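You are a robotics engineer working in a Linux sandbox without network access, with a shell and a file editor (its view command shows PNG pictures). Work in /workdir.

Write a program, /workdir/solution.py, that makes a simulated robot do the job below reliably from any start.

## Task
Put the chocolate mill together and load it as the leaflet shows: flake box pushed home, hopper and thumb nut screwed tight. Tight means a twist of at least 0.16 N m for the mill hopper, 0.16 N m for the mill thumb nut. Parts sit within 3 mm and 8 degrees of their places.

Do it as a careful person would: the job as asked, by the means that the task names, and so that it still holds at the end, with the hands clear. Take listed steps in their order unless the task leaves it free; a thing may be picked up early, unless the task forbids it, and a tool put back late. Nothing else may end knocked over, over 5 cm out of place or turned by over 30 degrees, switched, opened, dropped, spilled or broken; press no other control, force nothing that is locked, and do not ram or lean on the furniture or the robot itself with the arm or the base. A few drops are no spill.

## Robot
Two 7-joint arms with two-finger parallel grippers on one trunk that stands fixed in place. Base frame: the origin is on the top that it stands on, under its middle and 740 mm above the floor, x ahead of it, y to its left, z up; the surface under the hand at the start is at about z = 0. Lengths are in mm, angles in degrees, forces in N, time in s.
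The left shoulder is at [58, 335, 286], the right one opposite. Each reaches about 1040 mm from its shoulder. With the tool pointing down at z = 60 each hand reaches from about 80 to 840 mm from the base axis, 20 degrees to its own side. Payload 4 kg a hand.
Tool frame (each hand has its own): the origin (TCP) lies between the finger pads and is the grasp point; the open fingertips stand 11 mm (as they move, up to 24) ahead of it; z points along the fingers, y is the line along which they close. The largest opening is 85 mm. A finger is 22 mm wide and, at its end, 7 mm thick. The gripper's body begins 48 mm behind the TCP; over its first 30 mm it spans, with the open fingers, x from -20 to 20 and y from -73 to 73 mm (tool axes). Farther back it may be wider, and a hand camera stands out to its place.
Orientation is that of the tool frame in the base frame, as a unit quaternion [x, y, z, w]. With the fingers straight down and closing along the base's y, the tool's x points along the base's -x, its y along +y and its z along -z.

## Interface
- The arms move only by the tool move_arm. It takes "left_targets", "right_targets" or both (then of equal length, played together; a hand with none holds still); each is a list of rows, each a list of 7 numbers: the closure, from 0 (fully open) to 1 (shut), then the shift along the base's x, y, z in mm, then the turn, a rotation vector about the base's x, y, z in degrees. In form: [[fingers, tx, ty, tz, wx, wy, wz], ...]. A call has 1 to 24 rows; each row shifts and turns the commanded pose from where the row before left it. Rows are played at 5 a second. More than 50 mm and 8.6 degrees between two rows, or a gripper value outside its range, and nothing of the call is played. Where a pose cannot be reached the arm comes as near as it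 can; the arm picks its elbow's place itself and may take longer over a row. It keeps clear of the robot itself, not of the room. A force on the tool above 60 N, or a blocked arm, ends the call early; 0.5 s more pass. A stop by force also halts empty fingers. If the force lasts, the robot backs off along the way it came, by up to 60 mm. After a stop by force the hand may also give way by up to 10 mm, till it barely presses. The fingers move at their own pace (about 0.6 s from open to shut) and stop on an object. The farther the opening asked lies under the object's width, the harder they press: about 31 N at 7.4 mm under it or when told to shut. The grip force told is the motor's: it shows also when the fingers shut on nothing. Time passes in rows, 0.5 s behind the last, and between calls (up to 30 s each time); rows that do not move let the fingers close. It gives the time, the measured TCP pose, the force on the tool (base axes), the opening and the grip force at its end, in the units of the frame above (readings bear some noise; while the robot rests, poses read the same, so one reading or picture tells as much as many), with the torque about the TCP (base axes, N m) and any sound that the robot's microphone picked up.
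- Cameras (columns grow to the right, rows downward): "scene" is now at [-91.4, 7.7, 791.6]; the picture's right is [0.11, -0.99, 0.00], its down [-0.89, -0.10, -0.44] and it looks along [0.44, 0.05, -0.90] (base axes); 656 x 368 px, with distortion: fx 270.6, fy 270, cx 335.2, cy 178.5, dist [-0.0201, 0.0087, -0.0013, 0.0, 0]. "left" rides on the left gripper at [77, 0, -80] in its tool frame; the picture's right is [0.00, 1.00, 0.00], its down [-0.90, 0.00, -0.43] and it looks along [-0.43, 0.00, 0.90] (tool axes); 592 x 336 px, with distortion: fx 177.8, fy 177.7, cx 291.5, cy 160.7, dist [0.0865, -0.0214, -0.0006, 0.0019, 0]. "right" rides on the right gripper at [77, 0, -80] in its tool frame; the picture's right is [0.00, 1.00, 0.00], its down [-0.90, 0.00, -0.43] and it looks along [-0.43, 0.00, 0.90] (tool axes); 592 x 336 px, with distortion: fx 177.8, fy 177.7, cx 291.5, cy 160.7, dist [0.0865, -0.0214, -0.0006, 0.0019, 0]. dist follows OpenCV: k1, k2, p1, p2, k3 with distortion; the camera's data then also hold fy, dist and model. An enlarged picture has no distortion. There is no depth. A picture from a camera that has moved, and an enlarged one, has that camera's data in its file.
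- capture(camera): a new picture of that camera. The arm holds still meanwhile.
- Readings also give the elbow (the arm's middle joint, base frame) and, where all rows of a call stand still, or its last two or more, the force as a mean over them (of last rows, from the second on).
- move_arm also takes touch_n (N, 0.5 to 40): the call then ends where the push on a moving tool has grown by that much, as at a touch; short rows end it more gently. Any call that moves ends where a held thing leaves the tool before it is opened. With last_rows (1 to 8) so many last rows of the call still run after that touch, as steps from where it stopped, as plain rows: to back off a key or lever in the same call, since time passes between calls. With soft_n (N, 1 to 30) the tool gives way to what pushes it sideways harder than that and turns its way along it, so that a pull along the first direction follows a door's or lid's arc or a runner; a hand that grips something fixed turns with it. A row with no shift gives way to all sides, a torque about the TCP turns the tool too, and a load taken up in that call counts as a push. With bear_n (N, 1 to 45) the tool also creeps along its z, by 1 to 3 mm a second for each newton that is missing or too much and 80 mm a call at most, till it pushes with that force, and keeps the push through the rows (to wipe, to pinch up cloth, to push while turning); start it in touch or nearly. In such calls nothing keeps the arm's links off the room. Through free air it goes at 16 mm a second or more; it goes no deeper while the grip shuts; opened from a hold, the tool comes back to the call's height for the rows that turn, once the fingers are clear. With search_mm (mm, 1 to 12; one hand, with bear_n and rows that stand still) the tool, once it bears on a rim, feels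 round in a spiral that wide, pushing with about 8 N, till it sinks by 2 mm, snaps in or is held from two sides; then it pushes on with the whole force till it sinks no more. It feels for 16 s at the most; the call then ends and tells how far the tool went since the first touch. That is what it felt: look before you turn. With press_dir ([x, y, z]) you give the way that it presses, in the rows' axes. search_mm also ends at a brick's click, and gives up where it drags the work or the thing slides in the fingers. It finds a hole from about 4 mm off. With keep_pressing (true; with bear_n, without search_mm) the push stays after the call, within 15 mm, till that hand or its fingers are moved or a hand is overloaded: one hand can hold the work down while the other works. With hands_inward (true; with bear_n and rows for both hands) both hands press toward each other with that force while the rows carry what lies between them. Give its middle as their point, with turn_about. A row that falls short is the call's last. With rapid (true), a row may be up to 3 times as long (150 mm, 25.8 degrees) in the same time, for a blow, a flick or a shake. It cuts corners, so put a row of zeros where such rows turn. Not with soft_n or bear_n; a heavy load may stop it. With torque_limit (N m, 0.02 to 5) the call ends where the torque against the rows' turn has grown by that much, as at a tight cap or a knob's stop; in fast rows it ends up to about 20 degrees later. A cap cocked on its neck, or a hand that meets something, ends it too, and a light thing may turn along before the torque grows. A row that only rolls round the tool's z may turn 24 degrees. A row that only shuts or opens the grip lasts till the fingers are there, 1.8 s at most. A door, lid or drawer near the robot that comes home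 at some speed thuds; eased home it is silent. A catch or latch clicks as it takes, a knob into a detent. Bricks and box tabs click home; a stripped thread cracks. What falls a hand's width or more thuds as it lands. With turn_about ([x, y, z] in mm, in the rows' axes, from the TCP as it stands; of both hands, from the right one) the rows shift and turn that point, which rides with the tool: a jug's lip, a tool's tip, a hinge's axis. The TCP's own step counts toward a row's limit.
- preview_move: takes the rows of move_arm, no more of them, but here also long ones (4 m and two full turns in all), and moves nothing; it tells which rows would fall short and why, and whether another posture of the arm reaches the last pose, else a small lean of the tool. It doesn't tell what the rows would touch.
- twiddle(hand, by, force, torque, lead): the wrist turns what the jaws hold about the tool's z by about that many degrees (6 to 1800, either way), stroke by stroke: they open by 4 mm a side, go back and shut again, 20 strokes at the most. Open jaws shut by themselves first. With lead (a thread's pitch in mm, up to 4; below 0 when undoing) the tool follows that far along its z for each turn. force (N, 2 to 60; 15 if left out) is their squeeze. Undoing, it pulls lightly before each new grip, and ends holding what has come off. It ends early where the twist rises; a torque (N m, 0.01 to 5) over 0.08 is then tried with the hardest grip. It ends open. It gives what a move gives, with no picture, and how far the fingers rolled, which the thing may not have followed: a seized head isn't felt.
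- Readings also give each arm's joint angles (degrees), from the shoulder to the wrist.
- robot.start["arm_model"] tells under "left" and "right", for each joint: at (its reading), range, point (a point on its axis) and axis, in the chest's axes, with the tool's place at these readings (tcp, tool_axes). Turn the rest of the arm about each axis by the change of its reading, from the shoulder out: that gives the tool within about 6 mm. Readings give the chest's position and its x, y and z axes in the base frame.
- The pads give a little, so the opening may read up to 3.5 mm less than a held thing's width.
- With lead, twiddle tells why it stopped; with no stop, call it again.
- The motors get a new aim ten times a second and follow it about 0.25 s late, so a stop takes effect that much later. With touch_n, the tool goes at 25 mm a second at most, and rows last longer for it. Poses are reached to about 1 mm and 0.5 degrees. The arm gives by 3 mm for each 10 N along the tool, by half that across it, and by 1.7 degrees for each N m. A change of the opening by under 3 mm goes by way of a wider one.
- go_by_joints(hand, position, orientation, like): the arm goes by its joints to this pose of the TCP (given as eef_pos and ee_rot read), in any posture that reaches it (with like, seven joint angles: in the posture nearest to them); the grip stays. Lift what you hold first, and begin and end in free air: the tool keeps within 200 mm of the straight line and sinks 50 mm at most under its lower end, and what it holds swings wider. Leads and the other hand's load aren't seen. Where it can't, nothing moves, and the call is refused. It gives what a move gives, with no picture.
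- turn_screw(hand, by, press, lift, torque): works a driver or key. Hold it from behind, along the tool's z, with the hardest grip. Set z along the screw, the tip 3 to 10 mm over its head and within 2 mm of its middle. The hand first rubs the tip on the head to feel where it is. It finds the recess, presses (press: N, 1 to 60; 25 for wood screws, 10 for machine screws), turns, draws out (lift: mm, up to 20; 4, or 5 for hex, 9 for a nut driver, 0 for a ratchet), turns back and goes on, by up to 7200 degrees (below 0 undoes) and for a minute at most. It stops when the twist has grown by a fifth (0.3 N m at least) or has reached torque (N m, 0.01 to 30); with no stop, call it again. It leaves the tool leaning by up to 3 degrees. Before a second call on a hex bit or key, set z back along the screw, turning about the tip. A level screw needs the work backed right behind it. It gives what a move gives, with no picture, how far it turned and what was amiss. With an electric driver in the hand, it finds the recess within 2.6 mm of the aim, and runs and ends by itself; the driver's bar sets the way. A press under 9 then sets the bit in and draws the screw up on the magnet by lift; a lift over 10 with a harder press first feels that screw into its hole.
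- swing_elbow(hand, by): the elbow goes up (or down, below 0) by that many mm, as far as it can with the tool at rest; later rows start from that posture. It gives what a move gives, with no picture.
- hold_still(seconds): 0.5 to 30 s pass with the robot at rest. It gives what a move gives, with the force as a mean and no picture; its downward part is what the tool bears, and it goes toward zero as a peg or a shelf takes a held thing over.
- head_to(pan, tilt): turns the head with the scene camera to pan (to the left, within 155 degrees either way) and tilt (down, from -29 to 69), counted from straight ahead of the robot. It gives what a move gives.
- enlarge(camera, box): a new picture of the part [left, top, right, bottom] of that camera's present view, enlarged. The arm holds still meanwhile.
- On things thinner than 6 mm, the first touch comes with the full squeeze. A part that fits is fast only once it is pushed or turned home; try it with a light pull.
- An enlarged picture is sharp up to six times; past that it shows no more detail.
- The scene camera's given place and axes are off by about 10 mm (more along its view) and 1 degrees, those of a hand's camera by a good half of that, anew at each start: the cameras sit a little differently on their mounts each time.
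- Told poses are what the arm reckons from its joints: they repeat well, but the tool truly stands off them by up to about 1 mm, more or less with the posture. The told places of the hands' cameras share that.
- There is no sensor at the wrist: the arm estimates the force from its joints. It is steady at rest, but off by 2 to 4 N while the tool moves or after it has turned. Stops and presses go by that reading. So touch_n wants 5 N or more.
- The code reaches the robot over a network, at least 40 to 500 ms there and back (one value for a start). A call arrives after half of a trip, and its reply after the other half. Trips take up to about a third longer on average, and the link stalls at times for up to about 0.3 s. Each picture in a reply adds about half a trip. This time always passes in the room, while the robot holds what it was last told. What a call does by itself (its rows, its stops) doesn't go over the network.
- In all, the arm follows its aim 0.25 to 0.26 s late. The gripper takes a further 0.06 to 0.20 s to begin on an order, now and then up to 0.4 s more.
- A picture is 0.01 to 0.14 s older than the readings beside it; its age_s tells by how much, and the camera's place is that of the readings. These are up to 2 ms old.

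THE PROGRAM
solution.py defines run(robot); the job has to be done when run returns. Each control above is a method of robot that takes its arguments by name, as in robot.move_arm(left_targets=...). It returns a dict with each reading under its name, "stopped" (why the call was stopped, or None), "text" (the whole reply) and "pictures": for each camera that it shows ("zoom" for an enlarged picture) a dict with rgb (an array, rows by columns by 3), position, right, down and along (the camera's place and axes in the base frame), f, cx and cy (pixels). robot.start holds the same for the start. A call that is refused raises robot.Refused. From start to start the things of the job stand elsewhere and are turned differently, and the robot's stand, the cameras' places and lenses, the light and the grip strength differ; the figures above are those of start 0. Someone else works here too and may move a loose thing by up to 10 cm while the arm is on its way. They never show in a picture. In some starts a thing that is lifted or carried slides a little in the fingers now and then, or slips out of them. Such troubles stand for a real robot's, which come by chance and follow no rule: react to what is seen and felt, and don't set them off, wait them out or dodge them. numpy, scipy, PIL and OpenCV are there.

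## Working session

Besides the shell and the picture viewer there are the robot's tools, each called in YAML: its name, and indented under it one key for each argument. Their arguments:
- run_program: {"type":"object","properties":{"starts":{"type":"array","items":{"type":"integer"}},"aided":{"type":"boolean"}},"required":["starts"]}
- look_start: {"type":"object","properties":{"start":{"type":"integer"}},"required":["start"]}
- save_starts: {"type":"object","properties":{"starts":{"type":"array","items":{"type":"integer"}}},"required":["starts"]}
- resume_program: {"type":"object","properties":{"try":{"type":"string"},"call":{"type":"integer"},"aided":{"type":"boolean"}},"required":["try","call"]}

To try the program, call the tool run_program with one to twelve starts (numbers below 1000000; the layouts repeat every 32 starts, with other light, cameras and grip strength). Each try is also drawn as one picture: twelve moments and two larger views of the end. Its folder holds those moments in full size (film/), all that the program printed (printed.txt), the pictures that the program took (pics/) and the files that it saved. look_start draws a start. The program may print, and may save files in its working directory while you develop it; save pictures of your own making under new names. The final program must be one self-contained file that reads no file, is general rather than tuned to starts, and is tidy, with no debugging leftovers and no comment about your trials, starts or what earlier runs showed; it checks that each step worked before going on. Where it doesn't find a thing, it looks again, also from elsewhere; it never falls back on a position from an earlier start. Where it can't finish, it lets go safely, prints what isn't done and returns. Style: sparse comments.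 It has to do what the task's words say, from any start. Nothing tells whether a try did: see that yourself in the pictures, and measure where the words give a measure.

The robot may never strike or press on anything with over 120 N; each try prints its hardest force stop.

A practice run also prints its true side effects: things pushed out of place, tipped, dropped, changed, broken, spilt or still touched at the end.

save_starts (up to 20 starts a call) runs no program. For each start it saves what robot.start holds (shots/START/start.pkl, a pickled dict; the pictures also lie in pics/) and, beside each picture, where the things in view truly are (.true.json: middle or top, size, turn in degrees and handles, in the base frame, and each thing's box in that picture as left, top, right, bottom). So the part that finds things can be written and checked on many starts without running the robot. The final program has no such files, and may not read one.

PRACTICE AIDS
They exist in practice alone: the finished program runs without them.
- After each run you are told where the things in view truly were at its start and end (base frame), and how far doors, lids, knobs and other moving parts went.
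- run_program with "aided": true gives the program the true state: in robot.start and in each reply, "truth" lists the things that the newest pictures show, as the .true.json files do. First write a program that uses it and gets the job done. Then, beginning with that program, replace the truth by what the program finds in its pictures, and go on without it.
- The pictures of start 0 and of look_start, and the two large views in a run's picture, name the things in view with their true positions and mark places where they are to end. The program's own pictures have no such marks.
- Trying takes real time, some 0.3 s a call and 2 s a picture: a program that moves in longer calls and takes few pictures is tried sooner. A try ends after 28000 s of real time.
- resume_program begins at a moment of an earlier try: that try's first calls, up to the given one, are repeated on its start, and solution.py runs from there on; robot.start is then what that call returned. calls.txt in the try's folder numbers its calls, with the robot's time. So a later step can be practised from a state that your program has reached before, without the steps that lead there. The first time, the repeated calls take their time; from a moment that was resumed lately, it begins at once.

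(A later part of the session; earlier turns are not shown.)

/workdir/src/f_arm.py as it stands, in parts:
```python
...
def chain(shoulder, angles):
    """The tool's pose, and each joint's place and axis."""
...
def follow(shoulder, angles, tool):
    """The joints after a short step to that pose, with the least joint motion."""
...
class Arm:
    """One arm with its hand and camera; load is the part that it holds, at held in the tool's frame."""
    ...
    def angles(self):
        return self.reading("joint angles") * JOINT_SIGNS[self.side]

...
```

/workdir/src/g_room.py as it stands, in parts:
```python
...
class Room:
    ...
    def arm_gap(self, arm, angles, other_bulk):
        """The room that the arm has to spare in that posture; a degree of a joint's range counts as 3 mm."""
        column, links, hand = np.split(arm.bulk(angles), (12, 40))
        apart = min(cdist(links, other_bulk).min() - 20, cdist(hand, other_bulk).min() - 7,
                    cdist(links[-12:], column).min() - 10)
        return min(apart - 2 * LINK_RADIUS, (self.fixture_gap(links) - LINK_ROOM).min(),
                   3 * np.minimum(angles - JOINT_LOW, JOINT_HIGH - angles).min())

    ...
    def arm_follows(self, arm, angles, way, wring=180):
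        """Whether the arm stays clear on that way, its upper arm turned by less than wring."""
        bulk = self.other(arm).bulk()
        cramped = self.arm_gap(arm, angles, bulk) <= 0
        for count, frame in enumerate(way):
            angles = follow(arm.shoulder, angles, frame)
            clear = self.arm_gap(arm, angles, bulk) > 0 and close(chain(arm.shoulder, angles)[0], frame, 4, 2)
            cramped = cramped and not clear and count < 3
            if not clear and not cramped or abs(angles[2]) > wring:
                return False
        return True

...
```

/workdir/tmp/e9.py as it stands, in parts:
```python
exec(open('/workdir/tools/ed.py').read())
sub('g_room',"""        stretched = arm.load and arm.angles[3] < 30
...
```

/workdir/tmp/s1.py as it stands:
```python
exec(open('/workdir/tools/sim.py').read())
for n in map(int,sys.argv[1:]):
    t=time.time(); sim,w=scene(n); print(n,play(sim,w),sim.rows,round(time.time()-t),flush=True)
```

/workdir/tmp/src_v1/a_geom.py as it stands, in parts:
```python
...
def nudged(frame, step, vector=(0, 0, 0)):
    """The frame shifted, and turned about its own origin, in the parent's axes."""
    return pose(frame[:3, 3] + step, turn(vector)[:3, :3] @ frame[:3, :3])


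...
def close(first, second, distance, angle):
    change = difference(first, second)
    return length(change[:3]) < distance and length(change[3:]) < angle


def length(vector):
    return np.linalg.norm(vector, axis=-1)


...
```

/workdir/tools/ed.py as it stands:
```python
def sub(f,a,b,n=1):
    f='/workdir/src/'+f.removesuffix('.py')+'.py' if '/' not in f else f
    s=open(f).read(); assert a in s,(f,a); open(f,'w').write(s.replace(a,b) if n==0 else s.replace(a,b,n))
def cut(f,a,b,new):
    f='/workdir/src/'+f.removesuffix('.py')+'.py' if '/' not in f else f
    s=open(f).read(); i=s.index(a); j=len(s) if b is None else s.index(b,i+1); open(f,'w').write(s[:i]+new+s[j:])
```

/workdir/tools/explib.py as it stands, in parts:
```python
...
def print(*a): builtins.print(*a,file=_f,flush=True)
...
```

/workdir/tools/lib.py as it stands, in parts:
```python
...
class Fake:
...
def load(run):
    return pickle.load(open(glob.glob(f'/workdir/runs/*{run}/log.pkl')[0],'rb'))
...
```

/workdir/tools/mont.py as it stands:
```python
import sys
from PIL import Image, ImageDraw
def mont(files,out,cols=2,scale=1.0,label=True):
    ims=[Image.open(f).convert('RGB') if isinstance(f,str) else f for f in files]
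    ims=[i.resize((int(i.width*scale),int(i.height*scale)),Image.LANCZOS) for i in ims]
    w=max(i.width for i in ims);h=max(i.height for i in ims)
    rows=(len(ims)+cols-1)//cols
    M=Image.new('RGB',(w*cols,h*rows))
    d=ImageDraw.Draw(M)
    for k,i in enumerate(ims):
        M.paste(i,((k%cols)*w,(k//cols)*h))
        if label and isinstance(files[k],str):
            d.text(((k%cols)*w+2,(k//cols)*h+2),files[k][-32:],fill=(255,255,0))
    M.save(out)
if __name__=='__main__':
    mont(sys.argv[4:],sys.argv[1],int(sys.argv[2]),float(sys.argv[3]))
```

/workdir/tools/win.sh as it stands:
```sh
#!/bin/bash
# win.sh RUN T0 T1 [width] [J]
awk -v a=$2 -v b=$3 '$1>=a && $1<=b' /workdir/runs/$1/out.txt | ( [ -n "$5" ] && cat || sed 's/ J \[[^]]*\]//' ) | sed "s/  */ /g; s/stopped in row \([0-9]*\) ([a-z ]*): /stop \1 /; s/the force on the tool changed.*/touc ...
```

```bash
cd /workdir && cat > tmp/b2.py <<'E'
exec(open('/workdir/tools/lib.py').read())
rows=[]
for d in sorted(glob.glob('/workdir/runs/03[0-6]*')):
    try: L=pickle.load(open(d+'/log.pkl','rb'))
    except Exception: continue
    st=L[0]['reply']; rd=dict(st); arms={h:Arm(Fake(st),h,rd) for h in('left','right')}
    for e in L:
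        if e['kind']!='call': continue
        if e['name']=='move_arm' and len(e['args'])==1:
            h='left' if 'left_targets' in e['args'] else 'right'; arm=arms[h]; R=e['args'][h+'_targets']
            if np.abs(np.array(R)[:,1:]).sum()>30:
                T,q=arm.tool,arm.angles; Q=[q]
                for r in R: T=nudged(T,r[1:4],r[4:]); q=follow(arm.shoulder,q,T); Q.append(q)
                Q=np.array(Q); rd.update(e['reply'])
                rows.append((d[-14:],e['n'],length(chain(arm.shoulder,q)[1][3]-chain(arm.shoulder,arm.angles)[1][3]),Q[:,3].max(),arm.angles[3],Q[:,5].min(),Q[:,5].max(),np.abs(np.diff(Q,axis=0)).max(),Q[:,3].min(),np.abs(Q[:,[0,2,4,6]]).max(),len(R)))
        rd.update(e['reply'])
pickle.dump(rows,open('/workdir/tmp/b2.pkl','wb'))
E
time python3 tmp/b2.py; cat > tmp/b3.py <<'E'
import pickle,numpy as np
np.set_printoptions(precision=1,suppress=True,linewidth=170)
rows=pickle.load(open('/workdir/tmp/b2.pkl','rb')); A=np.array([r[2:] for r in rows]); print(len(A),A[:,2].max())
for name,c,bins in (('q4max',1,[0,120,130,134,137,140,150]),('q6min',3,[0,15,20,25,30,40,200]),('q6max',4,[0,100,108,112,120]),('step',5,[0,10,15,20,25,30,200]),('q4min',6,[0,20,30,200]),('rollmax',7,[0,150,160,165,180])):
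    for a,b in zip(bins,bins[1:]):
        m=(A[:,c]>=a)&(A[:,c]<b)
        if m.any(): print(name,a,b,m.sum(),np.percentile(A[m,0],[50,90,99,100]),(A[m,0]>20).sum())
for i in np.argsort(-A[:,0])[:30]: print(rows[i][:2],A[i])
E
python3 tmp/b3.py
```

```text
3803 141.1
q4max 0 120 2829 [  4.4  11.1  29.  148.8] 57
q4max 120 130 530 [  5.2  13.1  49.7 176.2] 23
q4max 130 134 176 [ 6.  13.2 47.4 55.8] 6
q4max 134 137 116 [ 6.7 14.5 27.3 30.9] 8
q4max 137 140 87 [ 5.6 12.8 22.5 47.5] 1
q4max 140 150 65 [ 6.6 13.6 26.1 29.8] 2
q6min 0 15 23 [ 5.1 17.9 41.5 47.5] 2
q6min 15 20 37 [ 3.8 12.3 54.3 55.8] 2
q6min 20 25 87 [ 3.1 10.8 22.5 24. ] 3
q6min 25 30 147 [ 4.5  9.9 20.8 45.6] 2
q6min 30 40 443 [  4.7  12.1  38.1 176.2] 13
q6min 40 200 3066 [  4.7  11.8  30.1 148.8] 75
q6max 0 100 3008 [  4.9  12.4  31.8 176.2] 90
q6max 100 108 761 [ 3.6  9.3 16.7 63.4] 5
q6max 108 112 30 [ 7.8 11.9 41.6 52.8] 1
q6max 112 120 4 [11.5 28.3 33.9 34.5] 1
step 0 10 3610 [  4.5  11.3  24.4 176.2] 56
step 10 15 154 [  8.5  27.3  77.5 116.4] 26
step 15 20 24 [10.4 26.8 27.3 27.4] 7
step 20 25 10 [22.9 53.2 55.5 55.8] 5
step 25 30 4 [34.8 49.8 51.4 51.5] 3
step 30 200 1 [17.9 17.9 17.9 17.9] 0
q4min 0 20 4 [ 6.1 11.8 13.7 13.9] 0
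q4min 20 30 39 [ 5.3  9.9 11.7 12.6] 0
q4min 30 200 3760 [  4.6  11.9  30.9 176.2] 97
rollmax 0 150 3727 [  4.7  11.9  30.9 176.2] 95
rollmax 150 160 47 [ 2.8  9.1 27.2 27.4] 2
rollmax 160 165 20 [ 3.6 11.  14.4 14.9] 0
rollmax 165 180 9 [ 6.5 10.  10.9 11. ] 0
('/036_start2046', 115) [176.2 122.1 119.9  32.3  66.7   5.2  82.3  46.   12. ]
('/034_start2007', 245) [148.8  93.   64.7  68.8  83.1   6.4  35.  135.2  11. ]
('/036_start2034', 193) [121.6 128.9 129.8  51.4  55.9   6.9 127.7  95.7  12. ]
('/034_start2007', 24) [118.7 112.  110.5  69.3  75.7   9.1  97.1  84.3   3. ]
('ns/034_start27', 224) [116.4 103.  101.4  48.2  64.3  12.9 100.8  97.9  12. ]
('/034_start2011', 214) [ 99.1 103.2 101.9  48.2  64.4  12.8 101.   98.7  12. ]
('/035_start2014', 345) [ 77.3 111.9 111.9  36.9  71.2   6.5  77.7  54.6  10. ]
('/035_start1073', 160) [ 69.5 120.  118.5  33.3  59.2   5.8 105.   37.7   7. ]
('/035_start2014', 297) [ 68.  117.7 117.1  34.8  54.4   6.  116.1  44.1  11. ]
('/034_start2007', 23) [ 63.4  98.7  97.1  76.6 105.4   5.3  46.9  77.4  12. ]
('/034_start1073', 131) [ 58.4 120.  120.7  47.6  58.7  12.7 105.   78.7   6. ]
('/036_start2047', 213) [ 55.8 132.  103.2  15.8  39.2  24.4 104.9 139.1  12. ]
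('/035_start1073', 211) [ 53.6 105.1  88.5  58.8  66.4  12.8  89.2  82.9  12. ]
('/035_start2012', 92) [ 52.9 124.2 122.7  55.5  63.9  24.1  82.2  83.9   9. ]
('uns/034_start7', 130) [ 52.8 114.4 114.2  88.5 109.1  12.7  47.4 110.8  12. ]
('/035_start2002', 222) [ 52.6 130.7 104.5  55.7  61.7  13.  105.2  68.8   9. ]
('/035_start2025', 258) [ 51.5 124.9  95.2  17.4  48.4  25.5  96.5 145.6  12. ]
('/036_start2033', 135) [ 50.6 120.1 120.   48.3  60.6  13.  103.4  72.1   5. ]
('/036_start2036', 60) [ 49.7 113.7  99.6  42.2  56.1   3.8  93.2 119.8  12. ]
('/036_start2033', 215) [ 48.3 105.   89.7  58.9  65.2  12.6  90.1  84.7  12. ]
('/035_start2012', 101) [ 47.5 129.5 122.5  45.7  55.5  14.9 124.3  83.8   2. ]
('/036_start2034', 78) [ 47.5 138.4 133.   14.8  42.4   3.6 129.8  30.8   8. ]
('uns/034_start7', 378) [ 45.6 132.7  97.1  27.8  86.8  25.2  97.5 118.5  12. ]
('/034_start1073', 141) [ 41.7 125.7 102.5  32.6  61.5  13.1 103.3  72.1   7. ]
('ns/034_start27', 294) [ 40.6 107.1  66.8  68.1  88.4   7.2  68.6  95.1  12. ]
('/034_start1073', 23) [ 40.3 102.  100.3  73.5 104.8   5.4  47.6  73.   12. ]
('/035_start1073', 24) [ 39.  111.4 110.1  68.2  75.5   5.7  96.9  76.2   3. ]
('ns/034_start27', 90) [ 38.5 120.7 116.8  55.   56.7  10.  118.5 145.7  12. ]
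('/034_start1073', 24) [ 37.3 111.4 110.   68.1  73.8   6.3 100.3  75.9   2. ]
('/035_start2025', 250) [ 35.5  97.   91.6  66.6  83.9   6.2  92.8 118.7  12. ]
real	0m21.516s
user	0m17.856s
sys	0m1.669s
```

```bash
cd /workdir && cat > tmp/e10.py <<'E'
exec(open('/workdir/tools/ed.py').read())
sub('g_room',"""            angles = follow(arm.shoulder, angles, frame)
            clear = self.arm_gap(arm, angles, bulk) > 0 and close(""","""            before, angles = angles, follow(arm.shoulder, angles, frame)
            stray = 2 * max(0, np.abs(angles - before).max() - 12)  # of the elbow, where the joints turn fast
            clear = self.arm_gap(arm, angles, bulk) > stray and close(""")
E
python3 tmp/e10.py; grep -v "   #" runs/036_start2055/out.txt | cut -c1-190 | sed -n 18,125p; (OMP_NUM_THREADS=1 timeout 570 python3 -u tmp/s1.py $(seq 1024 1039) > tmp/o3.txt 2>&1 &  OMP_NUM_THREADS=1 timeout 570 python3 -u tmp/s1.py $(seq 1040 1055) > tmp/o4.txt 2>&1; wait); diff <(cat tmp/o1.txt tmp/o2.txt | sed 's/ [0-9]*$//') <(cat tmp/o3.txt tmp/o4.txt| sed 's/ [0-9]*$//')
```

```text
  62.5 pin crank [ 101.49 -838.71   16.82] yaw 94.8 tilt 81.0 0.60
  62.5 leads hopper [(0.57, [280.0, 266.0])]
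  62.5 pin hopper [285.66 269.14   7.39] yaw 1.4 tilt 14.4 0.80
  62.5 leads press plate [(0.47, [247.0, -222.0]), (0.4, [224.0, -174.0]), (0.39, [246.0, -221.0]), (0.34, [217.0, -177.0]), (0.34, [220.0, -175.0])]
  62.5 pin press plate [ 256.93 -232.09   10.91] yaw -0.2 tilt 12.8 0.51
  62.5 pin press plate [ 209.72 -181.85   13.53] yaw 25.0 tilt 28.0 0.32
  62.5 pin press plate [-19.95  34.51   3.52] yaw -2.3 tilt 2.5 0.36
  62.5 leads grating disc [(0.82, [6.0, 134.0]), (0.42, [257.0, -519.0]), (0.34, [306.0, -528.0]), (0.32, [195.0, -341.0]), (0.29, [28.0, -36.0])]
  62.5 pin grating disc [ 12.36 137.55  -1.1 ] yaw 0.0 tilt 0.7 0.81
  62.5 leads chocolate wheel [(0.89, [374.0, -467.0]), (0.3, [133.0, -20.0]), (0.29, [130.0, -19.0]), (0.28, [147.0, -124.0]), (0.27, [131.0, -53.0])]
  62.5 pin chocolate wheel [ 366.42 -461.4    11.65] yaw -1.4 tilt 10.8 0.87
  62.5 leads thumb nut [(0.43, [319.0, 299.0]), (0.29, [284.0, 263.0]), (0.28, [544.0, -416.0]), (0.28, [147.0, -39.0])]
  62.5 pin thumb nut [316.99 290.87   8.81] yaw 1.0 tilt 30.2 0.49
  62.5 pin thumb nut [282.66 262.02   9.46] yaw -3.5 tilt 28.7 0.29
  62.5 pin thumb nut [ 534.62 -417.4     7.7 ] yaw -5.6 tilt 31.7 0.44
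  62.5 leads press plate []
  62.5 leads thumb nut [(0.26, [144.0, -45.0])]
  62.5 pin thumb nut [155.69 -35.55  17.94] yaw -96.2 tilt 90.4 0.43
  62.5 leads press plate [(0.64, [185.0, -519.0]), (0.57, [223.0, -197.0]), (0.19, [300.0, -535.0]), (0.19, [285.0, -205.0]), (0.14, [240.0, -269.0])]
  62.5 pin press plate [ 181.21 -518.43    5.27] yaw 42.7 tilt 0.6 0.71
  62.5 leads thumb nut [(0.74, [132.0, -415.0])]
  62.5 pin thumb nut [ 138.33 -414.86    6.29] yaw -2.0 tilt 27.8 0.84
  89.6 pin flake box [198.87 -33.87  -0.12] yaw -84.1 tilt 0.5 0.72
  89.6 GRIP flake box left 17.40 6.10 [148.71 -39.38  36.63] yaw 6.0 tilt 168.2
  93.7 measure flake box [198.08 -33.78   0.  ] yaw -83.7 tilt 0.0 [-0.79  0.09 -0.33 -0.47  0.12  0.32] 0.61 0.61
  99.9 SETBACK flake box the fingers met something on their way
 101.8 pin flake box [198.04 -34.66  -0.52] yaw -84.3 tilt 0.1 0.70
 101.8 GRIP flake box left 17.40 6.10 [147.98 -39.67  36.57] yaw 5.7 tilt 167.9
 105.9 measure flake box [198.34 -34.1    0.  ] yaw -84.1 tilt 0.0 [ 0.3   0.56 -0.06  0.01 -0.08  0.16] 0.60 0.60
 116.3 load flake box [-0.58 -1.59 -0.03  3.75 -0.29 -1.19] 0.67 (0, 0, 0)
 116.3 base [ 234.09 -217.13    0.  ] yaw -162.0 tilt 0.0 [0. 0. 0. 0. 0. 0.] 0.00
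 116.3 LINE UP flake box [0. 0. 0. 0. 0. 0.] held [56.38 -2.17 25.1 ] 12.42
 125.4 SETBACK flake box it caught on its way in
 130.2 load flake box [-0.37 -0.27 -2.66  3.57  1.24  0.13] 0.65 (0, 0, 0)
 160.2 pin flake box [452.62 179.57  -0.51] yaw -90.3 tilt 0.4 0.75
 160.2 GRIP flake box right 57 -0.26 [426.65 179.85  35.34] yaw 179.7 tilt 169.7
 163.9 measure flake box [452.58 179.68   0.  ] yaw -90.6 tilt 0.0 [-0.04  0.11 -0.32  0.24  0.3  -0.24] 0.70 0.70
 175.3 load flake box [-0.35 -0.81  0.19  0.36 -0.77 -0.69] 0.73 (0, 0, 0)
 175.3 base [ 234.28 -218.64   -0.77] yaw -161.9 tilt 0.0 [ 0.19 -1.5  -0.77 -0.01  0.02  0.12] 0.78
 175.3 LINE UP flake box [ 0.19 -1.5  -0.77 -0.01  0.02  0.12] held [-19.7    0.08  38.94] 9.23
 196.4 base [ 234.61 -217.84   -0.27] yaw -162.1 tilt 0.1 [ 0.33  0.8   0.5   0.07 -0.02 -0.24] 0.75
 196.4 SEAT flake box [-0.16 -0.09  0.04  0.26 -0.03  0.1 ] 0.78
 205.9 pin grating disc [ 15.5  136.85   0.89] yaw -0.0 tilt 0.1 0.83
 205.9 GRIP grating disc right 17.80 0.60 [ 20.14 139.54  32.69] yaw 30.0 tilt 164.9
 208.8 REPLAN right 0 [74.9 44.8 17.5 89.   0.7 55.7 58.1]
 210.5 measure grating disc [ 15.06 135.97   0.  ] yaw -0.0 tilt 0.0 [-0.44 -0.88 -0.89  0.07 -0.08 -0.  ] 0.75 0.75
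 219.8 load grating disc [-0.45  0.36 -0.53  0.45 -0.55 -0.12] 0.80 (0, 0, 0)
 238.4 pin grating disc [399.35 140.44  -1.18] yaw -0.0 tilt 0.5 0.84
 238.4 GRIP grating disc left 17.80 -0.60 [399.14 140.65  32.76] yaw -30.0 tilt 179.5
 240.2 measure grating disc [399.96 140.33  -0.  ] yaw -0.0 tilt 0.0 [ 0.61 -0.11 -0.25  0.38  0.37 -0.  ] 0.80 0.80
 251.9 load grating disc [-1.11 -0.29  0.73 -0.01 -0.01  0.01] 0.77 (0, 0, 0)
 251.9 base [ 233.75 -217.56   -0.88] yaw -161.9 tilt 0.1 [-0.86  0.28 -0.61 -0.05  0.08  0.19] 0.78
 251.9 LINE UP grating disc [-0.86  0.28 -0.61 -0.05  0.08  0.19] held [-0.44  0.16 33.33] 0.33
 260.7 LOWERED grating disc [-0.47 -0.69 -0.65]
 265.4 base [ 234.11 -217.49   -0.35] yaw -161.9 tilt 0.0 [ 0.36  0.07  0.52 -0.01 -0.04  0.02] 0.71
 265.4 SEAT grating disc [ 0.1  -0.2  -0.86  0.11  0.04  0.  ] 0.84
 272.7 pin hopper [288.21 266.89   6.69] yaw -1.0 tilt 14.4 0.83
 272.7 GRIP hopper left 59 -0.20 [288.34 274.8   44.77] yaw -76.5 tilt 176.9
 278.7 measure hopper [288.1  266.91   6.43] yaw -1.1 tilt 14.4 [-0.11  0.02 -0.26 -0.02  0.15 -0.09] 0.81 0.81
 288.6 load hopper [-0.01 -0.21  0.13  0.07  0.41 -0.01] 0.72 (0, 0, 0)
 296.7 pin hopper [401.18 159.36   0.07] yaw 0.0 tilt 0.2 0.89
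 296.7 GRIP hopper left 59 -0.80 [401.07 159.52  52.16] yaw -30.0 tilt 179.8
 298.7 measure hopper [400.95 159.95  -0.4 ] yaw 0.0 tilt 0.0 [-0.23  0.59 -0.47  0.17  0.12  0.  ] 0.86 0.86
 310.4 load hopper [-0.23  0.05 -0.3  -0.16 -0.14 -0.01] 0.77 (0, 0, 0)
 310.4 base [ 233.52 -217.91   -0.53] yaw -161.9 tilt 0.1 [-0.59 -0.42 -0.17  0.1   0.02 -0.  ] 0.81
 310.4 LINE UP hopper [-0.59 -0.42 -0.17  0.1   0.02 -0.  ] held [-0.09  0.26 52.4 ] 0.29
 322.8 LOWERED hopper [-0.66 -0.67  5.12]
 395.3 TWIST [0.01 0.23 0.24 0.24 0.22 0.25 0.39 0.73]
 397.7 base [ 233.6  -217.7    -0.12] yaw -162.1 tilt 0.1 [ 0.08  0.21  0.41 -0.03  0.03 -0.18] 0.84
 397.7 SEAT hopper [ 0.35 -0.29  0.28  0.07 -0.04  0.  ] 0.85
 409.2 pin chocolate wheel [ 367.7  -463.03    4.28] yaw -1.3 tilt 10.9 0.91
 409.2 SETBACK chocolate wheel it lies otherwise than it seemed
 412.7 pin chocolate wheel [ 368.54 -464.75    5.2 ] yaw -2.5 tilt 10.4 0.91
 412.7 GRIP chocolate wheel right 45.20 0.10 [ 372.88 -467.61   34.33] yaw -109.7 tilt 165.1
 415.2 measure chocolate wheel [ 367.96 -464.09    3.96] yaw -2.4 tilt 11.2 [-0.58  0.65 -1.24 -0.38  0.69  0.2 ] 0.84 0.84
 438.9 load chocolate wheel [-0.52 -0.24 -1.5   0.47 -2.65 -0.12] 0.72 (0, 0, 0)
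 460.1 pin chocolate wheel [398.44 139.23  -0.69] yaw 0.0 tilt 0.2 0.94
 460.1 GRIP chocolate wheel left 45.20 -0.60 [398.29 139.25  38.92] yaw -30.0 tilt 179.8
 462.0 measure chocolate wheel [398.65 139.03  -0.  ] yaw 0.0 tilt 0.0 [ 0.21 -0.19 -0.08  0.03  0.22  0.01] 0.91 0.91
 474.2 load chocolate wheel [-0.07  0.88 -0.27 -0.38 -1.31 -0.01] 0.71 (0, 0, 0)
 474.2 base [ 233.6  -217.92   -0.91] yaw -162.1 tilt 0.1 [ 0.   -0.23 -0.79  0.05 -0.07 -0.01] 0.85
 474.2 LINE UP chocolate wheel [ 0.   -0.23 -0.79  0.05 -0.07 -0.01] held [ 0.26  0.1  37.92] 1.37
 481.5 LOWERED chocolate wheel [0.1  0.73 0.91]
 485.1 base [ 233.78 -217.78   -0.25] yaw -162.1 tilt 0.1 [ 0.17  0.14  0.66 -0.08  0.08  0.01] 0.85
 485.1 SEAT chocolate wheel [-0.4   0.21 -0.95 -0.12 -0.16 -0.  ] 0.81
 501.6 pin press plate [ 184.83 -517.45    6.91] yaw 41.7 tilt 0.4 0.81
 501.6 GRIP press plate right 24 0.00 [ 187.31 -520.45   48.48] yaw -48.2 tilt 164.7
 505.0 measure press plate [ 185.43 -518.58    7.8 ] yaw 41.0 tilt 0.0 [ 0.6  -1.13  0.02 -0.35 -0.04 -0.69] 0.84 0.84
 520.4 load press plate [ 0.35  0.85 -0.49 -0.93  1.6  -2.65] 0.81 (0, 0, 0)
 540.4 pin press plate [399.96 160.94  -0.  ] yaw 54.4 tilt 0.1 0.81
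 540.4 GRIP press plate left 14.40 -0.55 [400.02 161.1   65.1 ] yaw -35.6 tilt 179.9
 542.4 measure press plate [400.49 161.26  -0.2 ] yaw 56.2 tilt 0.0 [ 0.53  0.32 -0.2   0.14 -0.05  1.85] 0.84 0.84
 552.5 load press plate [-0.29  0.03  0.22 -0.28  0.51 -0.48] 0.73 (0, 0, 0)
 552.5 base [ 234.13 -217.51   -0.9 ] yaw -162.1 tilt 0.1 [ 0.35  0.28 -0.65  0.07 -0.07  0.04] 0.90
 552.5 LINE UP press plate [ 0.35  0.28 -0.65  0.07 -0.07  0.04] held [-0.27  0.63 64.92] 0.86
 560.4 LOWERED press plate [ 0.33 -0.36 13.08]
 566.8 LOWERED press plate [ 0.31 -0.92 -0.12]
 570.8 base [ 233.91 -217.45   -0.46] yaw -162.0 tilt 0.1 [-0.23  0.06  0.44 -0.02 -0.01  0.02] 0.84
 570.8 SEAT press plate [ 0.35  0.15  3.96  0.23 -0.   -0.26] 0.61
 582.2 pin press plate [ 234.38 -216.3    94.86] yaw 19.4 tilt 4.4 0.59
 582.2 GRIP press plate right 14.40 -0.55 [ 229.62 -217.95  159.77] yaw 19.4 tilt 175.6
 584.6 measure press plate [ 235.92 -216.54   93.89] yaw 17.5 tilt 1.9 [ 1.53 -0.24 -0.97 -0.86  2.41 -1.86] 0.73 0.73
 584.6 GRIP press plate right 14.40 -0.55 [ 233.85 -217.1   158.96] yaw 17.5 tilt 178.1
 586.5 measure press plate [ 234.01 -217.09   92.48] yaw 15.4 tilt 0.0 [-1.9  -0.54 -1.41 -0.46  1.82 -2.07] 0.70 0.70
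 597.0 load press plate [-0.85  0.18  2.23 -0.03  0.34 -0.68] 0.80 (0, 0, 0)
 597.0 base [ 233.73 -217.29   -0.54] yaw -162.0 tilt 0.2 [-0.17  0.16 -0.09 -0.1   0.19  0.08] 0.84
 597.0 LINE UP press plate [-0.17  0.16 -0.09 -0.1   0.19  0.08] held [-0.78  0.08 67.25] 0.17
 606.3 LOWERED press plate [-0.04  0.07  0.1 ]
5c5
< 1028 ['disc0: stage'] 881
---
> 1028 ['disc0: stage, 17s'] 881
8c8
< 1031 ['disc0: stage', 'hopper0: stage', 'plate0: stage', 'nut0: stage'] 1029
---
> 1031 ['disc0: stage', 'hopper0: stage', 'plate0: stage', 'nut0: stage'] 1050
22c22
< 1045 ['hopper0: stage', 'crank0: stage'] 809
---
> 1045 ['hopper0: stage', 'crank0: stage'] 815
```

```bash
cd /workdir && grep -v "   #" runs/036_start2055/out.txt | cut -c1-190 | sed -n '1,17p;126,165p'; bash tools/win.sh 036_start2055 552 571 170; cat > tmp/b4.py <<'E'
exec(open('/workdir/tools/lib.py').read())
L=load(sys.argv[1]); last=None
for e in L:
    for t in (e.get('reply') or {}).get('truth') or []:
        if sys.argv[2] in t['name'] and float(sys.argv[3])<=e['reply']['clock']<=float(sys.argv[4]):
            s=(t['centre'],t['yaw'],t['size'])
            if s!=last: print(e.get('n'),round(e['reply']['clock'],1),*s)
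            last=s
E
python3 tmp/b4.py 036_start2055 plate 552 615
```

```text
  17.2 walls [710, 440, 575] [array([239.55, 164.04]), array([ 241.27, -415.43])]
  17.2 leads base [(0.71, [195.0, -148.0]), (0.71, [178.0, -237.0]), (0.04, [-13.0, 39.0])]
  17.2 pin base [ 231.49 -215.28  -15.04] yaw -161.3 tilt 1.2 0.77
  26.4 calib left [ 229.07 -226.01    1.84] yaw -162.2 tilt 0.1 0.88
  29.7 calib left [ 224.94 -213.85    1.81] yaw -162.2 tilt 0.2 0.77
  36.1 calib left [ 242.03 -223.14    1.86] yaw -162.3 tilt 0.1 0.82
  36.1 mount left [-6.99 -6.98  1.98  0.08 -0.   -0.25] [ 234.19 -217.07    0.  ] yaw -162.0 tilt 0.0 0.10
  48.0 calib right [ 229.34 -210.59   -1.15] yaw -162.4 tilt 0.7 0.90
  51.0 calib right [ 238.98 -210.52   -1.55] yaw -162.2 tilt 0.6 0.81
  56.7 calib right [ 227.08 -221.43   -1.89] yaw -162.3 tilt 0.9 0.77
  56.7 mount right [ 4.53  6.39 -0.85 -0.28 -0.63 -0.25] [ 234.09 -217.13    0.  ] yaw -162.0 tilt 0.0 0.13
  62.5 align head [ -3.15   2.04 -14.89   0.66   1.21   0.72] 0.75
  62.5 leads flake box [(0.65, [145.0, -38.0]), (0.61, [144.0, -38.0]), (0.3, [279.0, 261.0]), (0.29, [314.0, 295.0])]
  62.5 pin flake box [188.49 -33.14   9.68] yaw -84.7 tilt 5.8 0.73
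  62.5 leads crank [(0.41, [214.0, -208.0]), (0.34, [214.0, -209.0]), (0.33, [516.0, 25.0]), (0.32, [213.0, -209.0]), (0.32, [77.0, -694.0])]
  62.5 pin crank [ 243.59 -164.47   16.85] yaw -161.2 tilt 74.0 0.54
  62.5 pin crank [525.91  13.28  18.33] yaw 0.3 tilt 89.9 0.56
 609.9 base [ 233.72 -217.2    -0.19] yaw -162.0 tilt 0.2 [-0.02  0.09  0.36 -0.   -0.03  0.  ] 0.82
 609.9 SEAT press plate [-0.29  0.19  0.39 -0.05  0.02  0.74] 0.67
 609.9 SETBACK crank no hand can get at it
 618.2 leads crank [(0.18, [278.0, -711.0])]
 618.2 pin crank [ 290.22 -699.37    7.29] yaw -91.8 tilt 16.4 0.17
 625.0 leads crank [(0.46, [211.0, -209.0]), (0.43, [213.0, -209.0]), (0.43, [306.0, -256.0])]
 625.0 pin crank [ 163.11 -212.9    16.75] yaw -71.7 tilt 76.6 0.52
 625.0 pin crank [ 299.32 -251.53   17.97] yaw -163.8 tilt 8.8 0.43
 625.0 leads crank [(0.36, [531.0, 34.0])]
 625.0 pin crank [559.18  -5.63   6.13] yaw 175.5 tilt 11.9 0.30
 625.0 leads crank [(0.76, [239.0, -530.0]), (0.55, [176.0, -178.0]), (0.33, [252.0, -154.0]), (0.3, [216.0, -709.0])]
 625.0 pin crank [ 297.87 -535.45    2.61] yaw 169.2 tilt 6.7 0.77
 642.8 pin crank [ 302.56 -532.62    4.4 ] yaw 169.2 tilt 16.6 0.87
 642.8 GRIP crank right 22 -0.80 [ 242.63 -534.39   52.45] yaw -70.6 tilt 163.4
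 647.5 measure crank [ 302.87 -532.54    4.21] yaw 169.1 tilt 16.9 [ 0.31  0.08 -0.19  0.28 -0.14 -0.09] 0.83 0.83
 665.0 load crank [ 0.23 -0.3  -0.53  0.3   0.02  0.37] 0.74 (0, 0, 0)
 683.5 pin crank [420.33 190.32   0.54] yaw -89.9 tilt 0.5 0.85
 683.5 GRIP crank left 26 -0.45 [420.49 187.5   27.13] yaw -89.9 tilt 179.5
 686.6 measure crank [420.44 190.59  -0.2 ] yaw -89.6 tilt 0.0 [ 0.11  0.27 -0.74  0.38 -0.33  0.22] 0.87 0.87
 698.7 load crank [ 0.36 -0.62 -0.41  0.06  0.31  0.55] 0.82 (0, 0, 0)
 698.7 base [ 233.41 -217.07   -0.14] yaw -162.1 tilt 0.1 [-0.31  0.13  0.05  0.09 -0.2  -0.14] 0.87
 698.7 LINE UP crank [-0.31  0.13  0.05  0.09 -0.2  -0.14] held [-2.23 -0.12 26.49] 0.40
 705.7 LOWERED crank [-0.28  0.33 -0.73]
 709.5 base [ 233.77 -216.8    -0.48] yaw -162.1 tilt 0.1 [ 0.36  0.27 -0.34  0.01 -0.05 -0.02] 0.86
 709.5 SEAT crank [ 0.4   0.25  3.25 -0.16  7.92  0.18] 0.85
 723.3 pin thumb nut [ 140.49 -413.94    4.02] yaw -2.1 tilt 27.6 0.83
 723.3 GRIP thumb nut right 30 3.00 [ 141.01 -423.56   34.47] yaw -22.2 tilt 153.5
 725.6 measure thumb nut [ 141.22 -414.4     4.59] yaw -1.9 tilt 27.2 [ 0.72 -0.46 -0.03  0.15  0.38  0.25] 0.82 0.82
 738.5 load thumb nut [ 2.67 -0.15 -4.73  1.67  4.16 -1.71] 0.78 (0, 0, 0)
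 744.8 load thumb nut [ 0.52 -0.05 -0.84 -0.12 -0.19  0.13] 0.66 (0, 0, 0)
 768.2 pin thumb nut [198.86  15.21  -0.44] yaw -0.0 tilt 0.2 0.91
 768.2 GRIP thumb nut left 30 -0.60 [198.95  15.19  28.78] yaw -60.0 tilt 179.8
 770.9 measure thumb nut [198.93  15.22   0.  ] yaw -0.0 tilt 0.0 [ 0.08  0.02 -0.03 -0.04 -0.18 -0.  ] 0.91 0.91
 779.9 load thumb nut [-0.07 -0.28 -0.   -0.16 -0.27  0.  ] 0.83 (0, 0, 0)
 779.9 base [ 233.88 -217.09   -0.39] yaw -162.1 tilt 0.1 [ 0.11 -0.28  0.09  0.04  0.08  0.05] 0.83
 779.9 LINE UP thumb nut [ 0.11 -0.28  0.09  0.04  0.08  0.05] held [-0.46  0.25 29.2 ] 0.47
 784.8 LOWERED thumb nut [-0.15  0.06  7.69]
 980.5 TWIST [0.05 0.31 0.29 0.32 0.34 0.34 0.34 0.34 0.37 0.27 0.26 0.25]
 993.4 TWIST [-0.02  0.11  0.11  0.06  0.11  0.05  0.    0.03  0.07  0.08  0.04 -0.04]
1003.5 TWIST [-0.06 -0.08 -0.13 -0.17 -0.14 -0.07  0.07  0.27  0.46]
 552.5 # 315 l 1 [234.3, -217.9, 241.1] F [0.8, 0.0, -0.1] Mz 0.05 w 14.80 31.70 
 552.5 load plate [-0.29 0.03 0.22 -0.28 0.51 -0.48] 0.73 (0, 0, 0)
 552.5 base [ 234.13 -217.51 -0.9 ] yaw -162.1 tilt 0.1 [ 0.35 0.28 -0.65 0.07 -0.07 0.04] 0.90
 552.5 LINE UP plate [ 0.35 0.28 -0.65 0.07 -0.07 0.04] held [-0.27 0.63 64.92] 0.86
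 554.0 # 318 l 2 [234.4, -219.3, 226.1] F [-1.4, 0.8, -0.5] Mz 0.00 w 14.80 32.20 
 559.2 # 319 l 24 T [234.0, -218.4, 167.5] F [0.2, 0.8, 0.6] Mz 0.03 w 14.80 31.90 ['stop 23 touch
 560.4 # 320 l 6 T [233.9, -218.3, 167.5] F [-0.4, 0.5, 0.8] Mz -0.02 w 14.80 32.10 ['stop 3 touch
 560.4 LOWERED plate [ 0.33 -0.36 13.08]
 566.0 # 321 l 2 {'bear_n': 8, 'search_mm': 3, 'press_dir': [0, 0, -1]} [233.5, -217.4, 154.3] F [1.4, -0.1, 0.2] Mz 0.11 w 14.80 31.40 ['the left tool went since the fir
 566.8 # 322 l 1 T [233.5, -217.4, 154.3] F [0.0, 1.1, 3.6] Mz 0.00 w 14.80 32.20 
 566.8 LOWERED plate [ 0.31 -0.92 -0.12]
 568.2 # 323 l 1 [233.5, -217.4, 154.2] F [0.4, 0.2, -0.2] Mz -0.02 w 24.40 0.00 
 569.5 # 324 l 4 [233.4, -217.9, 203.2] F [-0.1, 0.1, -1.0] Mz -0.35 w 24.40 0.10 
 570.8 # 325 l 1 [234.0, -217.7, 216.5] F [-0.2, 0.1, 0.7] Mz -0.33 w 85.30 0.10 
 570.8 base [ 233.91 -217.45 -0.46] yaw -162.0 tilt 0.1 [-0.23 0.06 0.44 -0.02 -0.01 0.02] 0.84
 570.8 SEAT plate [ 0.35 0.15 3.96 0.23 -0. -0.26] 0.61Traceback (most recent call last):
  File "/workdir/tmp/b4.py", line 5, in <module>
    if sys.argv[2] in t['name'] and float(sys.argv[3])<=e['reply']['clock']<=float(sys.argv[4]):
                                                        ~~~~~~~~~~^^^^^^^^^
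KeyError: 'clock'
```

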